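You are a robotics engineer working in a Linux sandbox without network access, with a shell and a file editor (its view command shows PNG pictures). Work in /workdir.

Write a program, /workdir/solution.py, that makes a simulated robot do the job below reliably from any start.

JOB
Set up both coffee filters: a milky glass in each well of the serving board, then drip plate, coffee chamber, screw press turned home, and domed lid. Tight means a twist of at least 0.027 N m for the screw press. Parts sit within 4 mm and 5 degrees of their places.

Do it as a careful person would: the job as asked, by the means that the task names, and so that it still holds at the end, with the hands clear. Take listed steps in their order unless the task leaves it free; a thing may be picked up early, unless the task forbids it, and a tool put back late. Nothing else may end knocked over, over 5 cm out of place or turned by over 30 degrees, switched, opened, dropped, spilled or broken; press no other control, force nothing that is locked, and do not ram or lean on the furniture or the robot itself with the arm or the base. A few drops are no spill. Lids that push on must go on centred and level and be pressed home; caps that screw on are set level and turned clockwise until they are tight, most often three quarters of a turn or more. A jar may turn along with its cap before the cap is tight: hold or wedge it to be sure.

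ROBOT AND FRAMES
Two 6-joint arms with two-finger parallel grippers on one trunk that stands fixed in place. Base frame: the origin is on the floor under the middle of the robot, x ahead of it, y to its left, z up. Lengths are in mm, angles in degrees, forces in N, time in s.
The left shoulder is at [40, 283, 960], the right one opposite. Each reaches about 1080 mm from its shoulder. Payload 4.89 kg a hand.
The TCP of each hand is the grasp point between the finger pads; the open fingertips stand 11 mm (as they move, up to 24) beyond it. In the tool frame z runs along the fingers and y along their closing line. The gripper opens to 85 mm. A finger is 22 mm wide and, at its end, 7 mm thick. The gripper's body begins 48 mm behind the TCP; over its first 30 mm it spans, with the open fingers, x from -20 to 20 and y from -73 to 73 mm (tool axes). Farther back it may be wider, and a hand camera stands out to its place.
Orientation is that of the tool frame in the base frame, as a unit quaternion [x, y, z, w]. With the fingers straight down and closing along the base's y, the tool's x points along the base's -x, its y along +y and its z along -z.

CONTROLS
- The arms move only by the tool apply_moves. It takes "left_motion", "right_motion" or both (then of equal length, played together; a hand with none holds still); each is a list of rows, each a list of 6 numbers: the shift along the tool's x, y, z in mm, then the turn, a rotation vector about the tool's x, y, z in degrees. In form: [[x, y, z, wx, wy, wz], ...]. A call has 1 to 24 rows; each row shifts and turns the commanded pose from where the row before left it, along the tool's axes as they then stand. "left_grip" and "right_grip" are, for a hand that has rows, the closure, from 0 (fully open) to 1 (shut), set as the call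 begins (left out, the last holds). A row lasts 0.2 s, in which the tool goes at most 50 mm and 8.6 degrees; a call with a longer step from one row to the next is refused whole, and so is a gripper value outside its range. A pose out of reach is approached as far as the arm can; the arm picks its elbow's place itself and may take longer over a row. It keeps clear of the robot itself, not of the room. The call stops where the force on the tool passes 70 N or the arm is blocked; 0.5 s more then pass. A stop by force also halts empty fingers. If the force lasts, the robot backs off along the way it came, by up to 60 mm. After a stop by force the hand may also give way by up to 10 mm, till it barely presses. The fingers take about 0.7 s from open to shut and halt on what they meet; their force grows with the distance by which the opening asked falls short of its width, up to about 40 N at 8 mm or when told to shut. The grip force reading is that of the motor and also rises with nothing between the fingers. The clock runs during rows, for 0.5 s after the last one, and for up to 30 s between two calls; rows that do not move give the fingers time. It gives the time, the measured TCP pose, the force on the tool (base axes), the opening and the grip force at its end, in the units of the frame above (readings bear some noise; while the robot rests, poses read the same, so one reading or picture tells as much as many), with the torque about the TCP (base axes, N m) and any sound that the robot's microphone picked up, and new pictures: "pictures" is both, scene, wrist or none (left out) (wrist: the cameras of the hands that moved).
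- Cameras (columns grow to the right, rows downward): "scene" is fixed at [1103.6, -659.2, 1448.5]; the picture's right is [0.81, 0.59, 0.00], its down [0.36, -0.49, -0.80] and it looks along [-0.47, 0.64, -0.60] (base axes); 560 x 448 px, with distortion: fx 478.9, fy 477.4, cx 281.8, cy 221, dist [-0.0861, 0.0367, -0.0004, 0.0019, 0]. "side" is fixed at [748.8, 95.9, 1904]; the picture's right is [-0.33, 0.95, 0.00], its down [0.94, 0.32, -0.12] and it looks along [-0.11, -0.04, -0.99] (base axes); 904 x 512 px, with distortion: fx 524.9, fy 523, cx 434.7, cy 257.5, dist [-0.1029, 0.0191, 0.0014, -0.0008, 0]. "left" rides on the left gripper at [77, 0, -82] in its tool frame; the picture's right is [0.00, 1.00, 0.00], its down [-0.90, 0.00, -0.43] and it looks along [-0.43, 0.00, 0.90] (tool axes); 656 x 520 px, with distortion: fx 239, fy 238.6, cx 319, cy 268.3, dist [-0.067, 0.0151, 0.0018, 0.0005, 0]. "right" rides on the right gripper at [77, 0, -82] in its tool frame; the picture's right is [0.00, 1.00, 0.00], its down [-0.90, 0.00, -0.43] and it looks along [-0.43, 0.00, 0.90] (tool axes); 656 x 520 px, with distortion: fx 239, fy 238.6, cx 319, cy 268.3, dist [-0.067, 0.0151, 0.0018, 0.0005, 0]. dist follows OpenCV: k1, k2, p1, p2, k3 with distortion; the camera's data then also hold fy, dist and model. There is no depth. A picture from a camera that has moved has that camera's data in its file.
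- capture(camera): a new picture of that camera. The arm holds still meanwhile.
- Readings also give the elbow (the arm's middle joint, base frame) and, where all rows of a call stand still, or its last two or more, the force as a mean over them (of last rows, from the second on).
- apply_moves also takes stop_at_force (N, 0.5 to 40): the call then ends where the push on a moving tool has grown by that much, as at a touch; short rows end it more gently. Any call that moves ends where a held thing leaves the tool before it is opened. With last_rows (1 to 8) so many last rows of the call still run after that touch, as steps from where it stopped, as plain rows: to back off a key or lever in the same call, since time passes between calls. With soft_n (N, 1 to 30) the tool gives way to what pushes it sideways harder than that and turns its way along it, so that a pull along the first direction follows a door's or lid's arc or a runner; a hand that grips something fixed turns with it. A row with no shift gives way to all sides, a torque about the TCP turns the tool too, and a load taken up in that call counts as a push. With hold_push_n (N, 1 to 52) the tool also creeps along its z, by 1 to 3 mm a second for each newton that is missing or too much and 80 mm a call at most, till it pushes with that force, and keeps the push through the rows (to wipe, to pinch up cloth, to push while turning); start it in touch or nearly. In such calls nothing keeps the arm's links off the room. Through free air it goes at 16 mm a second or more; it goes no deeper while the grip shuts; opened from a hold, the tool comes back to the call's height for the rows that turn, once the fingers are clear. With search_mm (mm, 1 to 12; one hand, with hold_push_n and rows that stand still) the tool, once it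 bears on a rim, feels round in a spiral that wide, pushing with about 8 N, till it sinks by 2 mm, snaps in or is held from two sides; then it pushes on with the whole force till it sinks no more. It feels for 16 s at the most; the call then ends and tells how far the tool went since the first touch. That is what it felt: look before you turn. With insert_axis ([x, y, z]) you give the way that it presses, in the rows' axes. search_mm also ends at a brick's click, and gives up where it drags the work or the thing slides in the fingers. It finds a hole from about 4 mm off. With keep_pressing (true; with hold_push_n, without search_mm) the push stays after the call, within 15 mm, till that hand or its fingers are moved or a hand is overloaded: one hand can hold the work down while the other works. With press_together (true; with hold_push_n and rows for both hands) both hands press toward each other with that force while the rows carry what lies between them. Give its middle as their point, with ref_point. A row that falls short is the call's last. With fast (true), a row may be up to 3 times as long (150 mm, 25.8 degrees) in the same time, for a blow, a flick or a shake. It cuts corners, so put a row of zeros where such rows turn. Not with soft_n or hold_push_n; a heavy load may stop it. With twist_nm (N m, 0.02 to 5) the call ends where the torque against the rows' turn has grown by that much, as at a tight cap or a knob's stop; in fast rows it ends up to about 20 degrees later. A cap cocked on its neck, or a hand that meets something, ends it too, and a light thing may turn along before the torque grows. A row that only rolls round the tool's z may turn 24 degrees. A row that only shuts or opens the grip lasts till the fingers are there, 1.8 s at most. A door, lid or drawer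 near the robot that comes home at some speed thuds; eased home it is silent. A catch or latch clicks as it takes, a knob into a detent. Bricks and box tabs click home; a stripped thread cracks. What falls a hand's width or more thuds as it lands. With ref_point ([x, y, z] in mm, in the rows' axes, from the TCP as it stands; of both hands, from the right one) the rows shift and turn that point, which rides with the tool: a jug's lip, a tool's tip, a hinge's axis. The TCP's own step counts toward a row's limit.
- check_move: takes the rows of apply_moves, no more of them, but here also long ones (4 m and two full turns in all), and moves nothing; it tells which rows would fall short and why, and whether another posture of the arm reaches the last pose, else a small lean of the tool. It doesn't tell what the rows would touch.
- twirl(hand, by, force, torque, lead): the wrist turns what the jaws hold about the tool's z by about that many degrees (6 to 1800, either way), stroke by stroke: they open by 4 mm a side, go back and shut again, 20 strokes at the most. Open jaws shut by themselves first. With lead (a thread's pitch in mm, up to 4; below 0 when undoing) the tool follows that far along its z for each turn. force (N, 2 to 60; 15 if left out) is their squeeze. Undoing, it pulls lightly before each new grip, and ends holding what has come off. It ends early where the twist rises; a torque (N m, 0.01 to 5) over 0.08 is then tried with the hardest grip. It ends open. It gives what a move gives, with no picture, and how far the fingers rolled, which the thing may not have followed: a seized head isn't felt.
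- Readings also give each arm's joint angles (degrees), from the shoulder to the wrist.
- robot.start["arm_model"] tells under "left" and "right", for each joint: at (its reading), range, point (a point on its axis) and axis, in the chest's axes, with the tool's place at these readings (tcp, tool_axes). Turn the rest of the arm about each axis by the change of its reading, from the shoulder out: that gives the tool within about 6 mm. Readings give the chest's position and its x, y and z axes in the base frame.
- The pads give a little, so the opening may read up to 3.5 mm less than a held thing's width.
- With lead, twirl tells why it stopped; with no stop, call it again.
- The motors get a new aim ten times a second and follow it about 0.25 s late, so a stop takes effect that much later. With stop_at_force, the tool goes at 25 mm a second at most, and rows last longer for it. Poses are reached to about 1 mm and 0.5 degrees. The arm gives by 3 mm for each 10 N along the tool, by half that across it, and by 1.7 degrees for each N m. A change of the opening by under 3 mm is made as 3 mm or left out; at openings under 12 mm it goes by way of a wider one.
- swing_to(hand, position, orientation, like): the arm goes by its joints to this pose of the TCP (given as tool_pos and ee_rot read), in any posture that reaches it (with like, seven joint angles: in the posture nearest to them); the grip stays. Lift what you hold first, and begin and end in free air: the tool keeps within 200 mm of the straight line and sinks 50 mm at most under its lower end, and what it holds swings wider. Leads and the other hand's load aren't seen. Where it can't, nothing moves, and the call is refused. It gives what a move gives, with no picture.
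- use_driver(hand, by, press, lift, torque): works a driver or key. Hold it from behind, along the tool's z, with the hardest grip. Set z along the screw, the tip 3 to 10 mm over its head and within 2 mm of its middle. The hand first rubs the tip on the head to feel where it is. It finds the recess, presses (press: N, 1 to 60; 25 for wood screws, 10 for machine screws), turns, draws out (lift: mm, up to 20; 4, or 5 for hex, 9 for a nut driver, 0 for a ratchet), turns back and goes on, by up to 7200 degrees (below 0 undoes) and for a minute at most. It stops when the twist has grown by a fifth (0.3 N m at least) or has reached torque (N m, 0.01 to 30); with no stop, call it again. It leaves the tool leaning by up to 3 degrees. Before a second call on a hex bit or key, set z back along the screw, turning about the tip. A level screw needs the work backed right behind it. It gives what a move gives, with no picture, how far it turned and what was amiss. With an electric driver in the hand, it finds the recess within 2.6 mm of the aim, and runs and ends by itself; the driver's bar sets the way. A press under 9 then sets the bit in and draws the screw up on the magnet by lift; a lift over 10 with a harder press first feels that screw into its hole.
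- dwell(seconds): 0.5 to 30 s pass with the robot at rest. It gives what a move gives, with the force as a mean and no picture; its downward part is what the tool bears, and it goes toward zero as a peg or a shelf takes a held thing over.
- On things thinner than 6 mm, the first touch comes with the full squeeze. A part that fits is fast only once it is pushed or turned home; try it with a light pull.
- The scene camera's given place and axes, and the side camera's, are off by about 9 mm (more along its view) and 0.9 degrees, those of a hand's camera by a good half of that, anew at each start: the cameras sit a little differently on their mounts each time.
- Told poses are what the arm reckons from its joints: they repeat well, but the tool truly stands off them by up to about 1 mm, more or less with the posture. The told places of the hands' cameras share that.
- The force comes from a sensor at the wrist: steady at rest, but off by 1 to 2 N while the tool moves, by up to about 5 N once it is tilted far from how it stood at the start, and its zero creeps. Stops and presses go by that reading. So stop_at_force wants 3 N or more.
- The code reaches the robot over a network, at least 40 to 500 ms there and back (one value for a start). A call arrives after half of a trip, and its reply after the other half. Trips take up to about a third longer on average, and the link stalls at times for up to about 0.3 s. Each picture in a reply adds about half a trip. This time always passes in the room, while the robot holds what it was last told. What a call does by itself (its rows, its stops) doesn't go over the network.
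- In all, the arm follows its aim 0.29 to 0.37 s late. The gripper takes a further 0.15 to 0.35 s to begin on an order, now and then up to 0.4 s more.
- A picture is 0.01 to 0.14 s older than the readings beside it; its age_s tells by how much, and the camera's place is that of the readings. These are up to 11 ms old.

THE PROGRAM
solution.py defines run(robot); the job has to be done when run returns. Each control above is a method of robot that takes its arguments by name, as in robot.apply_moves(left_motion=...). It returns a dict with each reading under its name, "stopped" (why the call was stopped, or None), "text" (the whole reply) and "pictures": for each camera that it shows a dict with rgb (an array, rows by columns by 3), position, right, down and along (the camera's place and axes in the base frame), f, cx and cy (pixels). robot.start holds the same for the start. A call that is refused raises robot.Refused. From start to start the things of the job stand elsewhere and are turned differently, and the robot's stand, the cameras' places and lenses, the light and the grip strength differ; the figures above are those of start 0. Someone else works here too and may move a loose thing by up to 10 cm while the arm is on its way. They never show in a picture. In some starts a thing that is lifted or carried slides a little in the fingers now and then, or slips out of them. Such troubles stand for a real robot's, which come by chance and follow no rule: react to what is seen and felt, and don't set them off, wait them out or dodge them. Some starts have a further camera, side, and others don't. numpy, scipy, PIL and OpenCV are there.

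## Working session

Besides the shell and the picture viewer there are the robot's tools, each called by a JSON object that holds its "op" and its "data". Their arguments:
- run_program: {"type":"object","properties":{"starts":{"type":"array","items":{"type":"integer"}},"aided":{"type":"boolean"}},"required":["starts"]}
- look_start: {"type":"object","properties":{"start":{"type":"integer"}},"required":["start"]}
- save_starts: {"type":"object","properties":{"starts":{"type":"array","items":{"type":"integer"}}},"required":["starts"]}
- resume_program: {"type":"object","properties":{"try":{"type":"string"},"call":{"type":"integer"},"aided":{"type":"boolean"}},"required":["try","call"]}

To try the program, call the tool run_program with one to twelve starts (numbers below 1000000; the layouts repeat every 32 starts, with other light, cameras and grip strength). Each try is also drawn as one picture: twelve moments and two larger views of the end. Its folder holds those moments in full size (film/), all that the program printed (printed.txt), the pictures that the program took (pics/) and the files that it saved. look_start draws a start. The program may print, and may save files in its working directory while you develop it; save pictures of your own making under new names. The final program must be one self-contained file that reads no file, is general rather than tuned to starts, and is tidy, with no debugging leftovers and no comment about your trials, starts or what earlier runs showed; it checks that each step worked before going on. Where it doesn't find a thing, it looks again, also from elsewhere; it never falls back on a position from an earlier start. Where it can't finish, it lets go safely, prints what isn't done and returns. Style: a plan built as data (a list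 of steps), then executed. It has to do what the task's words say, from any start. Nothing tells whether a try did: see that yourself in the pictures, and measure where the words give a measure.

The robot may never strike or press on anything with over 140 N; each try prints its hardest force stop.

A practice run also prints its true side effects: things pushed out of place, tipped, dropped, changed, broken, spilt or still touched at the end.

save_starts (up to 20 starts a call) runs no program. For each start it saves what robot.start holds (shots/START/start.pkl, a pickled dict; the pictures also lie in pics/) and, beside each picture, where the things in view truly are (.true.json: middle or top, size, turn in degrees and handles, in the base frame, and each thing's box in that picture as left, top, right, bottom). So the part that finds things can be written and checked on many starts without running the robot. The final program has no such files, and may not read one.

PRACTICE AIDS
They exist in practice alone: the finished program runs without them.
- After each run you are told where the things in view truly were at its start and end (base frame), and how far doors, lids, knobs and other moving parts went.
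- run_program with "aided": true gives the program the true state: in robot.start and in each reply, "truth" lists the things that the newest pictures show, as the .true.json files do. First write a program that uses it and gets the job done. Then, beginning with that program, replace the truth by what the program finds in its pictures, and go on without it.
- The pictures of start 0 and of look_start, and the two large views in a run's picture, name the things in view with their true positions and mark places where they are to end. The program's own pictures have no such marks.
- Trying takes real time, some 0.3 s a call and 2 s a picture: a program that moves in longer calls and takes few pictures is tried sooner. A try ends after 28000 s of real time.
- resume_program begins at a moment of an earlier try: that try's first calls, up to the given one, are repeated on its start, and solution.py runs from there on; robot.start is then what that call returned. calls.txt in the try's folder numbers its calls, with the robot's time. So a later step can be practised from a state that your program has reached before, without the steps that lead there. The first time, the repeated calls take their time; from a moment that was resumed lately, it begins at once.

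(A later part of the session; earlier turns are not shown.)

```bash
cd /workdir && cat src/a_core.py src/b_view.py
```

```text
"""Sets up two drip coffee filters on a serving board.

Lengths are in mm, angles in degrees, forces in N. A hand's pose is the array
[x, y, z, yaw, lean]: the TCP, the turn about the vertical, and the lean about the closing line.
"""
import functools
import itertools
from dataclasses import dataclass, field, replace

import cv2
import numpy as np
from scipy.ndimage import label, maximum_filter
from scipy.optimize import least_squares
from scipy.spatial import Delaunay
from scipy.spatial.transform import Rotation

UP = np.array([0.0, 0.0, 1.0])
FULL_OPENING = 85.0
ELBOW_ROOM = 340.0    # a wrist that is nearer to its shoulder, in plan, swings the elbow far out behind the robot
NO_LOAD = np.zeros((0, 4))
SAG = np.array([0, 0, 8, 0])    # the room left under a load, which may slide down in the fingers


class Unfinished(Exception):
    """A step cannot be completed."""


class Mishap(Unfinished):
    """A carried part cannot be set in its place from the grip that it is in."""


# ---------------------------------------------------------------- the things

@dataclass(frozen=True)
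class Kind:
    """A round part. Heights count from its foot."""
    name: str
    radius: float
    height: float
    width: float = 0      # between the pads when it is held
    opening: float = 0    # of the jaws on the way to it
    hold: float = 0       # height of the grip
    bite: float = 0       # length of pad below the grip
    floor: float = 0      # the fingertips stay above this height
    max_lean: float = 0
    rise: float = 0       # its foot above the foot of what it is set on
    lip: float = 0        # how far above its seat it stands when it rests on the rim around that
    max_tilt: float = 0   # at which it may come to rest after a fall, short of upside down


BOARD_LENGTH, BOARD_WIDTH, BOARD_HEIGHT, WELL_SPACING = 210.0, 94.0, 17.0, 116.0
WELL = Kind("well", 28.5, BOARD_HEIGHT)
GLASS = Kind("milky glass", 31, 85, 61, 85, 82, 24, 40, 50, 8.0, 9, 100)
PLATE = Kind("drip plate", 39.5, 19, 78, 85, 13, 8, 4.5, 45, 79.0, 6, 50)
CHAMBER = Kind("coffee chamber", 30, 60, 60.5, 85, 49, 13, 28, 55, 8.0, 11, 105)
PRESS = Kind("screw press", 25, 47, 16, 40, 40, 10, 27, 30, 26.5, 34, 125)
LID = Kind("domed lid", 34, 37, 16.5, 40, 31, 5, 26, 30, 54.0, 6, 145)
KINDS = (GLASS, PLATE, CHAMBER, PRESS, LID)
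GOES_ON = {GLASS: WELL, PLATE: GLASS, CHAMBER: PLATE, PRESS: CHAMBER, LID: CHAMBER}
HOME_RISE = 22.0    # the foot of a press that is turned home, above that of its chamber


@dataclass(eq=False)
class Part:
    kind: Kind
    foot: np.ndarray
    up: np.ndarray = field(default_factory=UP.copy)

    def middle(self):
        return self.foot + self.kind.height / 2 * self.up

    def tilt(self):
        return np.degrees(np.arctan2(np.hypot(*self.up[:2]), self.up[2]))

    def bearing(self):
        return np.degrees(np.arctan2(self.up[1], self.up[0]))

    def bounds(self):
        """The upright cylinder around it: x, y, radius and top."""
        (x, y, z), half, sideways = self.middle(), self.kind.height / 2, np.hypot(*self.up[:2])
        return x, y, self.kind.radius + half * sideways, z + half * abs(self.up[2]) + self.kind.radius * sideways

    def upright_foot(self):
        """The foot that it would have if it were set upright about the place of its grip."""
        return self.foot + self.kind.hold * (self.up - UP)


@dataclass
class World:
    """What is known of the counter and of what stands on it."""
    top: float = 0.0
    loose: list = field(default_factory=list)
    stacks: list = field(default_factory=list)    # for each well, its parts by kind
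    clutter: np.ndarray = field(default_factory=lambda: np.zeros((0, 4)))
    places: list = field(default_factory=list)    # where the parts stood at first

    def wells(self):
        return np.array([stack[WELL].foot for stack in self.stacks])

    def parts(self, without=()):
        stacked = [stack[kind] for stack in self.stacks for kind in KINDS if kind in stack]
        return [part for part in self.loose + stacked if part not in without]

    def things(self, without=()):
        """What stands on counter and board, as upright cylinders: rows of x, y, radius and top."""
        return np.vstack([np.reshape([part.bounds() for part in self.parts(without)], (-1, 4)), self.clutter])

    def board(self):
        """The board, as such cylinders."""
        if not self.stacks:
            return np.zeros((0, 4))
        first, second = self.wells()
        along = (second - first) / np.linalg.norm(second - first)
        discs = [(a, 23.5, 26) for a in np.linspace(0, 81.5, 4)] + [(97, 39, 10)]
        centres = {(a * forth, b * left, radius) for a, b, radius in discs for forth in (-1, 1) for left in (-1, 1)}
        return np.array([[*((first + second) / 2 + a * along + b * np.cross(UP, along))[:2], radius,
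                          self.top + BOARD_HEIGHT] for a, b, radius in centres])

    def obstacles(self, without=()):
        return np.vstack([self.things(without), self.board()])

    def around(self, part):
        """The obstacles to a hand that takes a part: all but the part and the stack that it stands on."""
        beneath = [stack for stack in self.stacks if np.linalg.norm((stack[WELL].foot - part.foot)[:2]) < 15]
        return self.obstacles([part] + [other for stack in beneath for other in stack.values()])


def seat_on(stack, kind):
    """Where the foot of a part belongs on a stack."""
    return stack[GOES_ON[kind]].foot + kind.rise * UP


def room_around(places, obstacles):
    """How far some places are, in plan, from the nearest obstacle."""
    return np.min(np.linalg.norm(places[..., None, :2] - obstacles[:, :2], axis=-1) - obstacles[:, 2], -1, initial=1e3)


# ---------------------------------------------------------------- the hand's shape

def wrap(angle):
    return (angle + 180.0) % 360.0 - 180.0


def tool_axes(pose):
    """The tool's axes as columns, for one pose or for an array of them."""
    yaw, lean = np.radians(pose[..., 3]), np.radians(pose[..., 4])
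    ahead = np.stack([np.cos(yaw), np.sin(yaw), 0 * yaw], -1)
    cos, sin = np.cos(lean)[..., None], np.sin(lean)[..., None]
    return np.stack([-cos * ahead - sin * UP, np.cross(UP, ahead), sin * ahead - cos * UP], -1)


def raised(pose, height):
    return pose + np.array([0, 0, height, 0, 0])


def fingertip(opening):
    """How far the fingertips stand beyond the TCP; the fingers swing on links 57 mm long."""
    return np.sqrt(57.15 ** 2 - (opening / 2 - 5.7) ** 2) - 32.7


def hand_balls(opening):
    """The hand as balls in the tool frame: rows of x, y, z and radius."""
    half, tip = opening / 2, fingertip(opening)
    finger = [(7, half + 4, tip - 4, 4), (5, half + 7, tip - 13, 7), (5, half + 7, tip - 27, 7),
              (8, half + 19, tip - 47, 12), (8, half / 2 + 38, tip - 68, 12), (8, 56, tip - 92, 12)]
    balls = [(sx * x, sy * y, z, r) for x, y, z, r in finger for sx in (-1, 1) for sy in (-1, 1)]
    balls += [(0, 0, -75, 27), (0, 0, -120, 42), (0, 0, -165, 42), (0, 0, -210, 48),
              (-42, 0, -98, 24), (55, 0, -110, 14), (84, 0, -98, 23)]
    return np.array(balls, float)


def grip_offset(kind, lean):
    """The TCP of a hand at yaw 0 that holds a part, seen from the part's foot."""
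    axes = tool_axes(np.array([0, 0, 0, 0, lean], float))
    on_pad = np.array([5 * np.sin(np.radians(lean)) * (kind.bite < 12), 0, fingertip(kind.width) - kind.bite])
    offset = kind.hold * UP - axes @ on_pad
    lowest = offset[2] + min(axes[2] @ [x, 0, fingertip(kind.width)] for x in (-11, 11))
    return offset + max(0.0, kind.floor - lowest) * UP


def load_balls(kind, offset, lean):
    """A held part as balls in the tool frame."""
    centres = np.vstack([ring(radius, height, count)[0] for height in np.linspace(10, kind.height - 9, 5)
                         for radius, count in ((kind.radius - 9, 12), (kind.radius / 2 - 7, 4))])
    return np.c_[(centres - offset) @ tool_axes(np.array([0, 0, 0, 0, lean], float)), np.full(len(centres), 10)]


def hand_at(foot, offset, yaw, lean):
    """The poses that put a part's foot at a place; the arguments may be arrays."""
    yaw, lean = np.broadcast_arrays(np.asarray(yaw, float), lean)
    cos, sin = np.cos(np.radians(yaw)), np.sin(np.radians(yaw))
    x, y, z = np.moveaxis(offset, -1, 0)
    return np.stack([foot[0] + cos * x - sin * y, foot[1] + sin * x + cos * y, foot[2] + z + 0 * yaw, yaw, lean], -1)


# ---------------------------------------------------------------- an arm

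class Arm:
    """One arm: its reach, its moves and its camera."""

    def __init__(self, robot, side, world):
        self.robot, self.side, self.world = robot, side, world
        self.reply = robot.start
        model = robot.start["arm_model"][side]
        points, axes = np.array(model["point"]), np.array(model["axis"])
        link = lambda a, b: np.linalg.norm(np.cross(points[b] - points[a], axes[1]))
        neck = (points[6] - points[5]) @ axes[5]
        self.base = points[0] + robot.start["chest position"]
        self.span = link(1, 3) + link(3, 4)
        self.sideways = (points[5] - points[0]) @ axes[1]
        self.neck = abs(neck)
        self.length = np.linalg.norm(model["tcp"] - points[5] - neck * axes[5])
        self.roll_limit = model["range"][6][1] - 8
        self.sightings = []
        self.camera_place = self.camera_axes = self.reading_error = self.aim = self.wells = None
        self.camera_error = np.zeros(6)
        self.load = NO_LOAD
        self.settled_view()

    def read(self, name):
        return self.reply[f"{self.side}_{name}"]

    def told_frame(self):
        return np.array(self.read("tool_pos"), float), Rotation.from_quat(self.read("ee_rot")).as_matrix()

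    def take_reading(self):
        """Takes the measured pose as the one that the next rows start from."""
        place, axes = self.told_frame()
        self.aim = place - self.reading_error, axes

    @property
    def pose(self):
        place, axes = self.aim
        yaw = np.degrees(np.arctan2(-axes[0, 1], axes[1, 1]))
        pose = np.array([*place, yaw, np.degrees(np.arctan2(-axes[2, 0], -axes[2, 2]))])
        return self.unwound(pose)

    def well_below(self, place):
        """The point on the nearest well's axis, as this arm sees it, that is level with a place."""
        return np.r_[min(self.wells, key=lambda well: np.linalg.norm(well - place))[:2], place[2]]

    def in_front(self, place):
        """The nearest point to a place that lies well ahead of the shoulder."""
        return np.r_[max(place[0], self.base[0] + 240), place[1:]]

    def heading(self, place):
        away = place[..., :2] - self.base[:2]
        distance = np.maximum(np.linalg.norm(away, axis=-1), abs(self.sideways))
        return np.degrees(np.arctan2(away[..., 1], away[..., 0]) - np.arcsin(self.sideways / distance))

    def unwound(self, pose):
        """The same pose, with the yaw that the wrist gets to without passing its stop."""
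        pose = np.array(pose, float)
        heading = self.heading(pose)
        pose[..., 3] = heading + wrap(pose[..., 3] - heading)
        return pose

    def wrist(self, pose):
        """The two corners of the wrist, the arm's spare length, and the roll of the last joint."""
        axes = tool_axes(pose)
        outer = pose[..., :3] - self.length * axes[..., 2]
        heading = np.radians(self.heading(outer))
        across = np.stack([-np.sin(heading), np.cos(heading), 0 * heading], -1)
        ahead = np.cross(axes[..., 2], across)
        ahead /= np.linalg.norm(ahead, axis=-1, keepdims=True)
        inner = outer - self.neck * ahead - self.sideways * across
        spare = self.span - np.linalg.norm(inner - self.base, axis=-1)
        roll = np.arctan2(-np.sum(axes[..., 1] * ahead, -1), np.sum(axes[..., 1] * np.cross(ahead, axes[..., 2]), -1))
        return outer, inner, spare, np.degrees(roll)

    def spare(self, pose):
        """The arm's spare length at a pose; below zero it is out of reach."""
        _, _, spare, roll = self.wrist(pose)
        return np.where(abs(roll) > self.roll_limit, -1000.0, spare)

    def within_reach(self, pose, spare=2.0):
        """The pose, drawn toward the shoulder as far as it is out of reach."""
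        pose = np.array(pose, float)
        for _ in range(4):
            inward = self.base[:2] - pose[..., :2]
            short = np.maximum(0, spare - self.wrist(pose)[2])[..., None]
            pose[..., :2] += 1.05 * short * inward / np.linalg.norm(inward, axis=-1, keepdims=True)
        return pose

    def balls(self, poses, opening, load):
        """Centres and radii of the balls that enclose wrist, hand and load at each pose."""
        shape = np.vstack([hand_balls(opening), load])
        centres = poses[:, None, :3] + np.einsum("nij,bj->nbi", tool_axes(poses), shape[:, :3])
        outer, inner, _, _ = self.wrist(poses)
        joints = np.stack([outer, (outer + inner) / 2, inner, 0.85 * inner + 0.15 * self.base], 1)
        return np.concatenate([centres, joints], 1), np.r_[shape[:, 3], 62, 70, 62, 50]

    def clearance(self, poses, opening, obstacles, load=NO_LOAD):
        """The gap between the hand and the nearest obstacle at each pose."""
        centres, radii = self.balls(poses, opening, load)
        gap = np.min((centres[..., 2] - radii - self.world.top)[:, radii > 10], axis=1)
        for x, y, radius, top in obstacles:
            aside = np.hypot(centres[..., 0] - x, centres[..., 1] - y) - radius
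            above = centres[..., 2] - top
            distance = np.hypot(np.maximum(aside, 0), np.maximum(above, 0)) + np.minimum(np.maximum(aside, above), 0)
            gap = np.minimum(gap, np.min(distance - radii, axis=1))
        return gap

    def overhead(self, poses, opening, margin=14.0):
        """The poses, each raised until hand and load pass over all that is known."""
        poses = self.within_reach(poses)
        centres, radii = self.balls(poses, opening, np.vstack([self.load, self.load + SAG]))
        lift = np.zeros(len(poses))
        for x, y, radius, top in self.world.obstacles():
            over = np.hypot(centres[..., 0] - x, centres[..., 1] - y) < radius + radii + margin
            lift = np.maximum(lift, np.max(over * (top + margin + radii - centres[..., 2]), axis=1))
        poses[:, 2] += lift
        return poses

    def route(self, start, goal, opening):
        """Poses from start to goal, straight in plan and as high as the obstacles ask. A load is kept low."""
        start, goal = self.unwound(start), self.unwound(goal)
        count = int(max(np.linalg.norm((goal - start)[:2]) / 8, np.max(abs(goal - start)[3:]) / 4)) + 2
        poses = np.linspace(start, goal, count)
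        if len(self.load):
            poses[:, 2] = np.minimum(poses[:, 2], start[2])
        poses = self.overhead(poses, opening)
        heights = maximum_filter(poses[:, 2], 3)
        poses[:, 2] = np.minimum(np.maximum.accumulate(heights), np.maximum.accumulate(heights[::-1])[::-1])
< truncated lines 325-358 >
... pace, np.linalg.norm(steps[:, 3:], axis=1) / 7.5)
        if pace > 15:
            rows = np.maximum(rows, abs(steps[:, 2]) / 25)
        clock = np.r_[0, np.cumsum(rows + 1e-9)]
        ticks = np.linspace(0, clock[-1], int(np.ceil(clock[-1] + 1e-6)) + 1)
        if pace > 15 and clock[-1] > 1:
            ticks = np.r_[0, ticks[1] / 3, ticks[1:-1], clock[-1] - ticks[1] / 3, clock[-1]]
        poses = np.stack([np.interp(ticks[1:], clock, column) for column in path.T], -1)
        return self.follow(poses, **options)

    def travel(self, goal, opening=None, rise=0.0, **options):
        """Rises, and goes to a pose over everything that stands in the way."""
        path = self.route(raised(self.pose, rise), goal, max(self.read("grip_width"), opening or 0))
        return self.glide(path, 30.0 if len(self.load) else 45.0, opening=opening, **options)

    def grip(self, opening, look=False):
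        self.call([[0.0] * 6], opening=opening, look=look)
        return self.read("grip_width")

    def view(self):
        """The hand camera's picture from the last call, or else a new one."""
        picture = (self.reply.get("pictures") or {}).get(self.side)
        if picture is None:
            picture = self.robot.capture(camera=self.side)["pictures"][self.side]
        view = View(picture, self.camera_error)
        self.learn_mount(view)
        axes = view.told_axes @ self.camera_axes.T
        view.hand = view.told_place - axes @ self.camera_place, axes
        view.cover(hand_balls(self.read("grip_width")))
        return view

    def learn_mount(self, view):
        """Fits the camera's told place on the hand, and the readings' offset from it, to all views so far."""
        place, axes = self.told_frame()
        self.sightings.append((np.c_[axes, -np.eye(3)], view.told_place - place, axes.T @ view.told_axes))
        slopes, offsets, turns = zip(*self.sightings)
        solution = np.linalg.lstsq(np.vstack([*slopes, 0.2 * np.eye(6)[3:]]), np.r_[np.ravel(offsets), 0, 0, 0], None)
        self.camera_place, self.reading_error = np.split(solution[0], 2)
        self.camera_axes = orthonormal(np.mean(turns, axis=0))

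    def settled_view(self):
        """A view in free air, where the camera's place tells the hand's pose better than the readings do."""
        view = self.view()
        self.aim = view.hand
        return view

    def look_from(self, pose, **options):
        stopped = self.travel(pose, look=True, **options)
        if stopped:
            raise (Mishap if len(self.load) else Unfinished)(f"the {self.side} arm was stopped: {stopped}")
        return self.settled_view()

    def look_at(self, target, turn, lean, distance):
        """A view of a point, along a line that passes the fingers."""
        pose = np.array([0, 0, 0, self.heading(target) + turn, lean], float)
        pose[:3] = target - tool_axes(pose) @ (self.camera_place + distance * np.array([-0.2, 0, 0.98]))
        ahead, aside, _ = self.wrist(pose)[0] - self.base
        pose[0] += max(0, np.sqrt(max(ELBOW_ROOM ** 2 - aside ** 2, 200 ** 2)) - ahead)
        return self.look_from(self.overhead(self.within_reach(pose[None], 12), FULL_OPENING)[0], opening=FULL_OPENING)


def orthonormal(matrix):
    left, _, right = np.linalg.svd(matrix)
    return left @ right



# ---------------------------------------------------------------- pictures

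CAMERA_SLACK = np.array([5, 5, 5, 0.5, 0.5, 0.5])


class View:
    """A picture and its camera. The error is how the camera sits off its told place and axes."""

    def __init__(self, picture, error):
        self.rgb = np.asarray(picture["rgb"])
        self.told_place = np.array(picture["position"], float)
        self.told_axes = orthonormal(np.array([picture["right"], picture["down"], picture["along"]], float).T)
        self.focal = np.array([picture["f"], picture.get("fy", picture["f"])])
        self.centre = np.array([picture["cx"], picture["cy"]])
        self.distortion = np.array(picture.get("dist", np.zeros(5)), float)
        self.error = error
        self.smooth = cv2.GaussianBlur(self.rgb.astype(np.float32), (0, 0), 0.7)
        self.clear = np.pad(np.ones(np.subtract(self.rgb.shape[:2], 8), np.float32), 4)
        self.hand = None

    def frame(self, error=None):
        error = self.error if error is None else error
        turn = Rotation.from_rotvec(error[3:], degrees=True).as_matrix()
        return self.told_place + self.told_axes @ error[:3], self.told_axes @ turn

    def distort(self, flat):
        k1, k2, p1, p2, k3 = self.distortion
        x, y = flat[..., 0], flat[..., 1]
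        square = np.minimum(x * x + y * y, 4.0)
        radial = 1 + square * (k1 + square * (k2 + square * k3))
        return np.stack([x * radial + 2 * p1 * x * y + p2 * (square + 2 * x * x),
                         y * radial + p1 * (square + 2 * y * y) + 2 * p2 * x * y], -1)

    def project(self, points, error=None):
        place, axes = self.frame(error)
        local = (points - place) @ axes
        return self.distort(local[..., :2] / np.maximum(local[..., 2:], 1.0)) * self.focal + self.centre

    def rays(self, pixels):
        seen = flat = (np.asarray(pixels, float) - self.centre) / self.focal
        for _ in range(8):
            flat = flat + seen - self.distort(flat)
        rays = np.concatenate([flat, np.ones_like(flat[..., :1])], -1) @ self.frame()[1].T
        return rays / np.linalg.norm(rays, axis=-1, keepdims=True)

    def on_level(self, pixels, height):
        """Where the rays of pixels meet a level plane."""
        place, rays = self.frame()[0], self.rays(pixels)
        return place + rays * ((height - place[2]) / np.minimum(rays[..., 2], -1e-3))[..., None]

    def cover(self, balls):
        """Marks what is hidden behind balls that ride on the hand."""
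        place, axes = self.hand
        centres = place + balls[:, :3] @ axes.T - self.frame()[0]
        ahead = centres @ self.frame()[1][:, 2] > balls[:, 3] + 10
        rows, columns = self.clear.shape
        rays = self.rays(np.stack(np.meshgrid(np.arange(1.5, columns, 4), np.arange(1.5, rows, 4)), -1))
        for side in (ahead & (balls[:, 1] >= 0), ahead & (balls[:, 1] <= 0)):
            hidden = rays @ centres[side].T > np.sqrt(np.sum(centres[side] ** 2, 1) - (balls[side, 3] + 1.5) ** 2)
            hidden = cv2.morphologyEx(hidden.any(-1).astype(np.uint8), cv2.MORPH_CLOSE, np.ones((7, 7), np.uint8))
            self.clear *= cv2.resize(1 - hidden.astype(np.float32), (columns, rows))

    def edges(self, points, tangents, sense, reach):
        """Looks up to reach pixels across a predicted contour for its edge.

        The sense is 1 or -1 for a step that is brighter outside or inside, 0 for any step and 2 for a
        bright line. Returns the edge's pixels, the contour's normals and a weight for each.
        """
        pixels = self.project(points)
        along = self.project(points + 0.1 * tangents) - pixels
        normals = along[:, ::-1] * [-1, 1] / (np.linalg.norm(along, axis=1, keepdims=True) + 1e-9)
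        offsets = np.arange(-reach - 1, reach + 1.01, 0.125)
        profiles = sample(self.smooth, pixels[:, None] + offsets[:, None] * normals[:, None], cv2.INTER_CUBIC)
        if sense == 2:
            strength = np.mean(2 * profiles[:, 8:-8] - profiles[:, 16:] - profiles[:, :-16], -1)
        else:
            slope = profiles[:, 12:-4] - profiles[:, 4:-12]
            strength = sense * slope.mean(-1) if sense else np.sqrt(np.mean(slope ** 2, -1))
        offsets = offsets[8:-8]
        best = np.argmax(strength * (1 - 0.3 * (offsets / reach) ** 2), axis=1)
        peak = np.maximum(strength[np.arange(len(best)), best], 0)
        weights = peak ** 2 / (peak ** 2 + 36) * (abs(offsets[best]) < reach - 0.1) * self.shows(points)
        return pixels + offsets[best, None] * normals, normals, weights

    def shows(self, points):
        return sample(self.clear, self.project(points)[None])[0] > 0.9

    def cues(self):
        """Per pixel: the direction and clarity of edges, and how milky, dark or black it is."""
        across, down = (cv2.Sobel(self.smooth, cv2.CV_32F, *order, scale=1 / 8) for order in ((1, 0), (0, 1)))
        tensor = np.stack([np.mean(a * b, -1) for a, b in ((across, across), (across, down), (down, down))], -1)
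        tensor = cv2.GaussianBlur(tensor, (0, 0), 0.9)
        energy = tensor[..., 0] + tensor[..., 2]
        usual = np.median(self.smooth[self.clear > 0.9], axis=0)
        red, green, blue = np.moveaxis(np.log((self.smooth + 4) / (usual + 4)), -1, 0)
        creamy = ramp(green - blue, 0.11, 0.1) * ramp(-abs(red - green), -0.12, 0.1) * ramp(green, -0.5, 0.3)
        return {"ring": tensor / (energy + 3 * np.median(energy) + 1)[..., None],
                "milk": np.maximum(creamy, ramp(green, 0.25, 0.25)),
                "dark": ramp(-green, 0.4, 0.5), "black": ramp(-green, 0.9, 0.6)}


def ramp(value, middle, width):
    return np.clip(0.5 + (value - middle) / width, 0, 1)


def sample(image, pixels, interpolation=cv2.INTER_LINEAR):
    return cv2.remap(image, np.clip(pixels, -9, 9999).astype(np.float32), None, interpolation)


def ring(radius, height, count=48):
    """Points and tangents of a level circle, counter-clockwise."""
    angles = np.arange(count) * 2 * np.pi / count
    outward = np.stack([np.cos(angles), np.sin(angles), 0 * angles], -1)
    return radius * outward + height * UP, np.cross(UP, outward)


# ---------------------------------------------------------------- finding the board

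def board_corners(board):
    """The corners of a board given as x, y, the height of the counter and its turn; the upper four first."""
    along = np.array([np.cos(np.radians(board[3])), np.sin(np.radians(board[3])), 0])
    return np.array([board[:3] + a * BOARD_LENGTH / 2 * along + b * BOARD_WIDTH / 2 * np.cross(UP, along) + z * UP
                     for z in (BOARD_HEIGHT, 0) for a, b in ((1, 1), (-1, 1), (-1, -1), (1, -1))])


def wood_patches(view):
    """The outlines of the red-brown patches in a picture."""
    red, green, blue = np.moveaxis(np.log(cv2.GaussianBlur(view.rgb.astype(np.float32), (0, 0), 0.8) + 6), -1, 0)
    warm, yellow = red - green - np.median(red - green), green - blue - np.median(green - blue)
    wood = (warm > 0.17) & (warm < 0.9) & (yellow > -0.15) & (yellow < 0.45)
    wood = cv2.morphologyEx(wood.astype(np.uint8), cv2.MORPH_OPEN, np.ones((3, 3), np.uint8))
    outlines, _ = cv2.findContours(wood, cv2.RETR_EXTERNAL, cv2.CHAIN_APPROX_NONE)
    return [outline[:, 0].astype(float) for outline in outlines if cv2.contourArea(outline) > 250]


def overlap(outline, corners):
    """How well an outline fills the hull of some pixels: intersection over union."""
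    hulls = [cv2.convexHull(points.astype(np.float32)) for points in (outline, corners)]
    shared = cv2.intersectConvexConvex(*hulls)[0]
    areas = [cv2.contourArea(hull) for hull in hulls]
    return shared / (sum(areas) - shared + 1) * cv2.contourArea(outline.astype(np.float32)) / areas[0]


def board_guesses(views, shoulders):
    """Places where red-brown patches have the board's shape and size, the likeliest first."""
    patches = [wood_patches(view) for view in views]
    angles = np.radians(np.arange(0, 360, 15))
    sides = np.array([np.cos(angles), np.sin(angles)])

    def matches(board):
        for view, outlines in zip(views, patches):
            corners = view.project(board_corners(board))
            fits = [overlap(outline, corners) for outline in outlines]
            if fits and max(fits) > 0.3:
                yield max(fits), view, outlines[int(np.argmax(fits))]

    guesses = []
    for view, outlines in zip(views, patches):
        for outline in outlines:
            flat = view.on_level(outline, view.told_place[2] - 500)[:, :2]
            middle, size, turn = cv2.minAreaRect(flat.astype(np.float32))
            if not 1.5 < max(size) / (min(size) + 1) < 3:
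                continue
            scale = 1.04 * BOARD_LENGTH / max(size)
            board = np.r_[view.told_place + scale * np.r_[middle - view.told_place[:2], -500] - BOARD_HEIGHT * UP,
                          turn + 90 * (size[0] < size[1])]
            for _ in range(3):
                seen = [(v, np.max(o @ sides, axis=0) + 0.5) for _, v, o in matches(board)]
                if seen:
                    board = least_squares(lambda b: np.concatenate(
                        [np.max(v.project(board_corners(b)) @ sides, axis=0) - reach for v, reach in seen]),
                        board, loss="soft_l1", max_nfev=15).x
            guesses.append((sum(max(0, fit - 0.6) for fit, _, _ in matches(board)), board))
    guesses.sort(key=lambda guess: -guess[0])
    return [board for fit, board in guesses
            if fit > 0.1 and np.min(np.linalg.norm(shoulders - board[:3], axis=1)) < 1100]


def wells_of(board):
    along = np.array([np.cos(np.radians(board[3])), np.sin(np.radians(board[3])), 0])
    return np.array([board[:3] + side * WELL_SPACING / 2 * along for side in (-1, 1)])


def board_contour(board):
    """Points and tangents along the rims of the wells and the upper edges of the board."""
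    rim, tangents = ring(WELL.radius, BOARD_HEIGHT)
    contours = [(well + rim, tangents) for well in wells_of(board)]
    corners = board_corners(board)[:4]
    for start, end in zip(corners, np.roll(corners, -1, axis=0)):
        points = start + np.linspace(0.06, 0.94, 24)[:, None] * (end - start)
        contours.append((points, np.tile((end - start) / np.linalg.norm(end - start), (24, 1))))
    return tuple(np.vstack(part) for part in zip(*contours))


def fit_board(views, board, error=None):
    """Fits the board to its edges; given the views' shared camera error, fits that too, in place.

    Returns the board and the share of its visible contour that lies on an edge.
    """
    def misses(guess, found):
        points, trial = board_contour(guess[:4])[0], None if error is None else guess[4:]
        return np.concatenate([np.sum((view.project(points, trial) - pixels) * normals, 1) * weights
                               for view, (pixels, normals, weights) in zip(views, found)])

    def residuals(guess, found):
        return np.r_[misses(guess, found), 0.3 * guess[4:] / CAMERA_SLACK[:len(guess) - 4]]

    guess = np.r_[board, [] if error is None else error]
    for reach in (9, 7, 5, 3, 2, 1.5, 1.5):
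        found = [view.edges(*board_contour(guess[:4]), 0, reach) for view in views]
        guess = least_squares(residuals, guess, args=(found,), loss="cauchy", f_scale=reach / 5, max_nfev=12).x
        if error is not None:
            error[:] = guess[4:]
    weights = np.concatenate([weights for _, _, weights in found])
    visible = sum(view.shows(board_contour(guess[:4])[0]).sum() for view in views)
    return guess[:4], np.sum((abs(misses(guess, found)) < 0.6 * weights) & (weights > 0.3)) / max(visible, 50)
```

```bash
cd /workdir && cat src/c_find.py
```

```text
# ---------------------------------------------------------------- finding the parts

MARKS = {  # what shows of each kind: the sort of mark, its radius, its height and its weight
    WELL: (("ring", 28.5, 17, 3), ("ring", 28.5, 8, 1)),
    GLASS: (("ring", 29.2, 83.4, 2), ("ring", 24.6, 25.2, 1), ("milk", 20, 25.2, 2)),
    PLATE: (("ring", 38, 19, 1), ("ring", 33, 14, 1), ("ring", 30, 9, 1)),
    CHAMBER: (("ring", 28.8, 60, 1), ("black", 24, 60, 1)),
    PRESS: (("ring", 25, 2, 2), ("ring", 8.3, 45, 1), ("ring", 8.3, 34, 1), ("dark", 6, 39, 1)),
    LID: (("ring", 33.5, 6, 2), ("ring", 8.5, 35, 1), ("ring", 8.5, 26, 1), ("dark", 6, 30, 1)),
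}

USUAL_LIKENESS = {GLASS: 0.75, PLATE: 0.75, CHAMBER: 0.88, PRESS: 0.6, LID: 0.6}
LEAST_SUPPORT = 0.44
ON_LEVEL = np.diag([20.0, 20, 0, 0, 0, 0])[:2]
NEARLY_LEVEL = np.diag([20.0, 20, 2, 2, 2, 0])[:5]
ASKEW = np.diag([20.0, 20, 5, 8, 8, 0])[:5]
ANY_WAY = np.diag([20.0, 20, 10, 10, 10, 10])


def level_cue(view, grid, sort):
    """A cue at the points of a level grid, and which points are in view. Edges come as doubled angles."""
    pixels = view.project(grid).astype(np.float32)
    clear, cue = sample(view.clear, pixels), sample(view.cues[sort], pixels)
    if sort != "ring":
        return cue * clear, clear
    by_x, by_y = np.gradient(pixels, axis=(0, 1))
    form = lambda a, b: (cue[..., 0] * a[..., 0] * b[..., 0] + cue[..., 2] * a[..., 1] * b[..., 1]
                         + cue[..., 1] * (a[..., 0] * b[..., 1] + a[..., 1] * b[..., 0]))
    xx, xy, yy = form(by_x, by_x), form(by_x, by_y), form(by_y, by_y)
    return (xx - yy + 2j * xy) * (clear * (cue[..., 0] + cue[..., 2]) / (xx + yy + 1e-6)), clear


def pooled_cue(views, grid, sort):
    """A cue summed over the views, and the sum of their weights; steep views weigh more."""
    total, weight = np.zeros(grid.shape[:2], np.complex64), np.zeros(grid.shape[:2], np.float32)
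    for view in views:
        away = view.frame()[0] - grid
        steep = np.maximum(0, away[..., 2] / np.linalg.norm(away, axis=-1) - 0.35) / 0.65
        inside = np.nonzero(steep)
        if inside[0].size > 100:
            window = tuple(slice(max(0, index.min() - 1), index.max() + 2) for index in inside)
            cue, clear = level_cue(view, grid[window], sort)
            total[window] += steep[window] * cue
            weight[window] += steep[window] * clear
    return total, weight


def mark_map(cue, step, sort, radius):
    """How well a ring or a disc shows in a pooled cue, with its middle at each point of the grid."""
    total, weight = cue
    span = np.arange(-np.ceil(radius / step) - 2, np.ceil(radius / step) + 3) * step
    spots = span[:, None] + 1j * span
    kernel = np.exp(-((abs(spots) - radius) / step) ** 2) if sort == "ring" else 1.0 * (abs(spots) < radius)
    spread = lambda image, weights: cv2.filter2D(image, -1, weights / kernel.sum(), borderType=cv2.BORDER_CONSTANT)
    doubled = kernel * np.exp(2j * np.angle(spots) * (sort == "ring"))
    shown = spread(total.real.copy(), doubled.real) + spread(total.imag.copy(), doubled.imag)
    return shown / np.maximum(spread(weight, kernel), 0.3)


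def peaks(scores, least, size):
    return zip(*np.nonzero((scores > least) & (scores == maximum_filter(scores, size))))


def level_grid(low, high, height, step):
    x, y = np.meshgrid(*(np.arange(a, b, step) for a, b in zip(low, high)), indexing="ij")
    return np.stack([x, y, 0 * x + height], -1)


def dome(radius, shoulder, top):
    angles = np.radians(np.arange(0, 80, 5))
    return [(radius, 0), *zip(radius * np.cos(angles), shoulder + (top - shoulder) * np.sin(angles))]


CONTOURS = {  # the outlines of each kind: a profile of radii and heights, and the sense of its edge
    WELL: (([(28.5, 17)], 0),),
    GLASS: (([(29.3, 83.5)], 2), ([(24.6, 25.5)], -1)),
    PLATE: (([(37.3, 19)], 1), ([(33, 14)], -1)),
    CHAMBER: (([(28.3, 60)], 1),),
    PRESS: (([(25.1, 3)], 0), ([(8, 32), (8, 45.7)], 1)),
    LID: ((dome(32.8, 3, 24.7), 0), ([(8.3, 26), (8.2, 35.8)], 1)),
}
KNOB_TOP = (([(7, PRESS.height)], -1),)
BODIES = {  # the outlines of each kind that show when it has fallen over
    GLASS: (([(29.3, 83.5)], 2), ([(23.7, 9), (24.6, 25.5)], -1), ([(26, 0), (30.5, 85)], 0)),
    PLATE: CONTOURS[PLATE],
    CHAMBER: (([(28.3, 60)], 0), ([(26.8, 0), (28.8, 2), (30.1, 60)], 0)),
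    PRESS: (([(25, 0), (25, 3)], 0), CONTOURS[PRESS][1]),
    LID: CONTOURS[LID],
}
UNDERSIDES = {  # and those that show when it is upside down
    PLATE: (([(37.2, 4.5)], 0), ([(24.6, 0)], 0)),
    CHAMBER: (([(26.5, 0)], 0), BODIES[CHAMBER][1]),
    LID: (([(31.5, 1.5)], 0), ([(25, 15)], 0)),
}
PATCHES = {GLASS: ("milk", 18), PRESS: ("dark", 39), LID: ("dark", 31)}    # what shows at a height on the axis


def upside_down(kind, up):
    return kind in UNDERSIDES and up[2] < -0.42


def outlines(kind, up):
    if kind is CHAMBER and abs(up[2]) < 0.4:
        return BODIES[kind][1:]
    return UNDERSIDES[kind] if upside_down(kind, up) else BODIES[kind]


def body_points(kind):
    return np.vstack([surface(profile) for profile, _ in BODIES[kind] + UNDERSIDES.get(kind, ())])


def surface(profile):
    """Points all round a body with a profile of radii and heights."""
    radii, heights = np.array(profile, float).T
    return (radii[:, None, None] * ring(1.0, 0.0, 60)[0] + heights[:, None, None] * UP).reshape(-1, 3)


def silhouette(profile, eye):
    """Points and tangents of the outline of a round body, counter-clockwise as seen from a place in its own frame."""
    points = surface(profile)
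    local = (points - eye) @ axes_along(eye - points.mean(0))
    flat = local[:, :2] / -local[:, 2:]
    hull = cv2.convexHull(flat.astype(np.float32) * 1000, returnPoints=False)[:, 0]
    hull = np.r_[hull, hull[0]]
    way = np.r_[0, np.cumsum(np.linalg.norm(np.diff(flat[hull], axis=0), axis=1))]
    count = 24 if points[:, 0].max() < 15 else 60
    along = lambda shares: np.stack([np.interp(shares / count * way[-1], way, column) for column in points[hull].T], -1)
    tangents = np.diff(along(np.arange(count + 1)), axis=0)
    return along(np.arange(count) + 0.5), tangents / np.linalg.norm(tangents, axis=1, keepdims=True)


def axes_along(up):
    """Axes, as columns, whose third lies along a direction."""
    tilt, turn = np.arctan2(np.hypot(*up[:2]), up[2]), np.arctan2(up[1], up[0])
    return Rotation.from_rotvec([-tilt * np.sin(turn), tilt * np.cos(turn), 0]).as_matrix()


def fit_part(views, contours, foot, axes=np.eye(3), freedoms=ON_LEVEL, reaches=(3, 2, 1.5, 1.5)):
    """Fits a part to its edges. Each freedom is a shift and a turn about its foot, of a size that is to be expected.

    Returns its foot, its axes, and the share of its visible outlines that lies on an edge.
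    """
    def moved(amounts):
        change = amounts @ freedoms
        return foot + change[:3], Rotation.from_rotvec(change[3:], degrees=True).as_matrix() @ axes

    def misses(amounts):
        place, frame = moved(amounts)
        return np.concatenate([np.sum((view.project(place + points @ frame.T) - pixels) * normals, 1) * weights
                               for view, points, pixels, normals, weights in found])

    guess, unit = np.zeros(len(freedoms)), np.eye(len(freedoms))
    for reach in reaches:
        found, visible, (place, frame) = [], 0, moved(guess)
        for view, (profile, sense) in itertools.product(views, contours):
            points, tangents = silhouette(profile, (view.frame()[0] - place) @ frame)
            found.append((view, points, *view.edges(place + points @ frame.T, tangents @ frame.T, sense, reach)))
            visible += view.shows(place + points @ frame.T).sum()
        for _ in range(3):
            miss = misses(guess)
            trust = 1 / np.sqrt(1 + (miss / (reach / 4)) ** 2)
            slopes = np.stack([misses(guess + 0.01 * step) - miss for step in unit], 1) / 0.01
            system = np.vstack([slopes * trust[:, None], unit])
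            guess = guess - np.linalg.lstsq(system, np.r_[miss * trust, guess], None)[0]
    weights = np.concatenate([entry[-1] for entry in found])
    on_edge = (abs(misses(guess)) < 0.7 * weights) & (weights > 0.15)
    return *moved(guess), on_edge.sum() / max(visible, 25)


def likeness(views, grid, marks):
    """How much the pictures look as if a thing with these marks had its foot at each point of a grid."""
    step, total = grid[1, 0, 0] - grid[0, 0, 0], 0
    for sort, radius, height, weight in marks:
        shown = mark_map(pooled_cue(views, grid + height * UP, sort), step, sort, radius)
        total = total + weight * np.log(np.maximum(shown, 0.01))
    return np.exp(total / sum(mark[3] for mark in marks))


def find_parts(views, low, high, level):
    """The parts that stand on a level within a rectangle, the clearest first."""
    grid, candidates, found = level_grid(low - 45, high + 45, level, 1.5), [], []
    for kind in KINDS:
        scores = likeness(views, grid, MARKS[kind]) / USUAL_LIKENESS[kind]
        candidates += [(scores[index], Part(kind, grid[index])) for index in peaks(scores, 0.56, 21)]
    for _, part in sorted(candidates, key=lambda entry: -entry[0]):
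        inside = np.all((low < part.foot[:2]) & (part.foot[:2] < high))
        if inside and all(gap_between(part, other) > -12 for other in found):
            part.foot, _, support = fit_part(views, CONTOURS[part.kind], part.foot)
            if support > LEAST_SUPPORT:
                found.append(part)
    return found


def find_again(views, kind, foot, reach=8.0):
    """The foot of a part that is expected within reach of a place, or None if it does not show there."""
    grid = level_grid(foot[:2] - reach - 45, foot[:2] + reach + 45, foot[2], 1.0)
    scores = likeness(views, grid, [mark for mark in MARKS[kind] if mark[0] == "ring"])
    scores[np.linalg.norm(grid - foot, axis=-1) > reach] = 0
    foot, _, support = fit_part(views, CONTOURS[kind], grid[np.unravel_index(scores.argmax(), scores.shape)])
    return foot if scores.max() > 0.38 and support > min(LEAST_SUPPORT, 1.15 - scores.max()) else None


def find_askew(view, part):
    """The foot and the axis of a part that may stand askew near its place, or None if it does not show there."""
    fits = [fit_part([view], CONTOURS[part.kind], part.foot + shift, axes_along(part.up), ASKEW, (8, 5, 3, 2, 1.5))
            for shift in (0, *ring(6, 2, 6)[0])]
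    foot, axes, support = max(fits, key=lambda fit: fit[2])
    return (foot, axes[:, 2]) if support > 0.65 else None


def resting_poses(kind, level):
    """The axes of a part tilted every way, and the height of its foot when it rests so on a level."""
    body = body_points(kind)
    for tilt in np.radians([*range(0, kind.max_tilt, 11), *(range(147, 181, 11) if kind in UNDERSIDES else ())]):
        for turn in np.linspace(0, 2 * np.pi, int(30 * np.sin(tilt)) + 1, endpoint=False):
            axes = axes_along(np.array([np.sin(tilt) * np.cos(turn), np.sin(tilt) * np.sin(turn), np.cos(tilt)]))
            yield axes, level - np.min(body @ axes[2])


def fallen_scores(view, kind, poses, grid, margin):
    """How well each outline and patch of a part shows in each pose, with its middle at every other inner grid point."""
    step, layers = grid[1, 0, 0] - grid[0, 0, 0], grid + np.arange(0, 125, 3.0)[:, None, None, None] * UP
    sort, patch_height = PATCHES.get(kind, ("dark", None))
    edges, patches = (np.array([level_cue(view, layer, name)[0] for layer in layers]) for name in ("ring", sort))
    edges = [maximum_filter(np.float32((edges * np.exp(-2j * np.pi * turn / 8)).real), (1, 3, 3)) for turn in range(8)]
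    eye, centre = view.frame()[0], grid[len(grid) // 2, grid.shape[1] // 2]

    def sheet(volume, point):
        i, j, k = np.round((point - centre) / [step, step, 3]).astype(int)
        return volume[k, margin + i:i - margin:2, margin + j:j - margin:2]

    for axes, height in poses:
        foot = np.r_[centre[:2] - kind.height / 2 * axes[:2, 2], height]
        patch_shows = patch_height and not upside_down(kind, axes[:, 2])
        sheets = [0.1 + sheet(patches, foot + patch_height * axes[:, 2])] if patch_shows else []
        for profile, _ in outlines(kind, axes[:, 2]):
            points, tangents = (item[::2] @ axes.T for item in silhouette(profile, (eye - foot) @ axes))
            rays = foot + points - eye
            level = tangents - rays * tangents[:, 2:] / rays[:, 2:]
            turns = np.round(np.arctan2(level[:, 0], -level[:, 1]) / np.pi * 8).astype(int) % 8
            sheets.append(sum(sheet(edges[turn], foot + point) for turn, point in zip(turns, points)) / len(points))
        yield np.array(sheets, np.float32)


def fit_any_way(views, part):
    """A part as it best fits some views, and how well it shows in them."""
    contours = outlines(part.kind, part.up)
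    foot, axes, support = fit_part(views, contours, part.foot, axes_along(part.up), ANY_WAY, (6, 4, 3, 2, 1.5))
    return Part(part.kind, foot, axes[:, 2]), support


def fallen_guesses(views, world, sought, middle, reach):
    """Rough poses in which a part may rest within reach of a place, on the counter or on the board.

    The outlines are those that it would show at the place itself, so the likeliest spots are gone over again.
    """
    kind, margin = sought.kind, 30
    on_counter = list(resting_poses(kind, world.top))
    poses = on_counter + [(axes, height + BOARD_HEIGHT) for axes, height in on_counter]
    grid = level_grid(middle[:2] - reach - 2 * margin, middle[:2] + reach + 2 * margin, world.top, 2.0)
    middles, totals = grid[margin:-margin:2, margin:-margin:2, :2], [0] * len(poses)
    if room_around(middles, world.board()).min() > kind.radius:
        poses = on_counter
    for view in views:
        totals = [total + sheets for total, sheets in zip(totals, fallen_scores(view, kind, poses, grid, margin))]
    scores = np.array([np.mean(np.log(np.maximum(total / len(views), 0.01)), axis=0) for total in totals])
    scores[len(on_counter):, room_around(middles, world.board()) > kind.radius] = -9
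    scores[:, room_around(middles, world.things([sought])) < -15] = -9
    best = scores.max(0)
    for i, j in sorted(peaks(best, -9, 15), key=lambda index: -best[index])[:2 * (reach > 50)]:
        yield from itertools.islice(fallen_guesses(views, world, sought, middles[i, j], 20), 12)
    for i, j in sorted(peaks(best, -9, 3), key=lambda index: -best[index]):
        for axes, height in (poses[number] for number in np.argsort(-scores[:, i, j])[:4]):
            yield Part(kind, np.r_[middles[i, j] - kind.height / 2 * axes[:2, 2], height], axes[:, 2])


def could_rest(part, world, sought):
    """Whether a pose has a part neither sunk into the counter nor floating over it and over what stands there."""
    (x, y, radius, _), obstacles = part.bounds(), world.obstacles([sought])
    beneath = obstacles[np.linalg.norm(obstacles[:, :2] - [x, y], axis=1) < obstacles[:, 2] + radius]
    lowest = part.foot[2] + np.min(body_points(part.kind) @ axes_along(part.up)[2])
    return world.top - 6 < lowest < beneath[:, 3].max(initial=world.top) + 6


def find_fallen(views, world, sought, guesses):
    """Up to three distinct poses in which a part may rest, that the guesses lead to; the clearest first."""
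    def possible(part, found=()):
        return could_rest(part, world, sought) and all(
            np.linalg.norm(part.middle() - other.middle()) > (35 if other.kind is part.kind else 15)
            for other in (*world.parts([sought]), *found))

    def clearest(parts, count):
        fits = [fit_any_way(views, part) for part in itertools.islice(filter(possible, parts), count)]
        return sorted(fits, key=lambda fit: -fit[1])

    found = []
    for part, support in clearest((part for part, _ in clearest(guesses, 60)), 12):
        if support > LEAST_SUPPORT and possible(part, found):
            found.append(part)
    return found[:3]


def open_end_up(view, chamber):
    """A chamber with its axis pointing to its open end, which is dark within."""
    near_end = chamber.up * np.sign((view.frame()[0] - chamber.middle()) @ chamber.up)
    spots = chamber.middle() + ring(12, CHAMBER.height / 2, 12)[0] @ axes_along(near_end).T
    up = near_end if sample(view.cues["dark"], view.project(spots)[None]).mean() > 0.6 else -near_end
    return Part(CHAMBER, chamber.middle() - CHAMBER.height / 2 * up, up)


def find_press(view, chamber):
    """The foot of a press that is sunk in a chamber, from where its knob shows on the axis; None if it does not."""
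    fits = [fit_part([view], KNOB_TOP, chamber + height * UP) for height in np.arange(HOME_RISE, 40, 4.5)]
    foot, _, support = max(fits, key=lambda fit: fit[2])
    eye = view.frame()[0]
    ray = foot + PRESS.height * UP - eye
    knob = eye + ray * (ray[:2] @ (chamber - eye)[:2]) / (ray[:2] @ ray[:2])
    on_axis = np.linalg.norm((knob - chamber)[:2]) < 2.5
    return np.r_[chamber[:2], knob[2] - PRESS.height] if on_axis and support > 0.5 else None


def gap_between(one, other):
    return np.linalg.norm((one.foot - other.foot)[:2]) - one.kind.radius - other.kind.radius


def lines_up(view, rim, things):
    """Whether a rim would show in a view just where the top of another thing does."""
    eye = view.frame()[0]
    scales = (things[:, 3:] - eye[2]) / (rim[3] - eye[2])
    there = np.r_[eye[:2], 0] + scales * (rim[:3] - np.r_[eye[:2], 0])
    return np.any(np.linalg.norm(there - things[:, :3], axis=1) < 16)


def find_rims(views, low, high, top, taken):
    """Level rims of any size, as rows of x, y, radius and top: the bowls, dishes and glasses on the counter."""
    step, radii, candidates, rims = 3.0, np.arange(27, 100, 3), [], []
    grid = level_grid(low, high, top, step)
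    for height in range(15, 150, 5):
        total, weight = pooled_cue(views, grid + height * UP, "ring")
        maps = np.array([mark_map((total, weight + 0.3), step, "ring", radius) for radius in radii])
        candidates += [(maps[:, i, j].max(), *grid[i, j, :2], radii[maps[:, i, j].argmax()], top + height)
                       for i, j in peaks(maps.max(0), 0.3, 9)]
    for _, x, y, radius, height in sorted(candidates, reverse=True):
        if all(np.hypot(x - other[0], y - other[1]) > radius + other[2] - 15 for other in (*rims, *taken)):
            patch = level_grid(np.array([x, y]) - radius - 9, np.array([x, y]) + radius + 10, height, step)
            middle = slice(len(patch) // 2 - 1, len(patch) // 2 + 2)
            rim, things = np.array([x, y, radius, height]), np.array([*rims, *taken])
            shown = [mark_map(pooled_cue([view], patch, "ring"), step, "ring", radius)
                     for view in views if not lines_up(view, rim, things)]
            if sum(scores[middle, middle].max() > 0.35 for scores in shown) > 1:
                rims.append(rim)
    return np.reshape(rims, (-1, 4)) + [0, 0, 2, 5]
```

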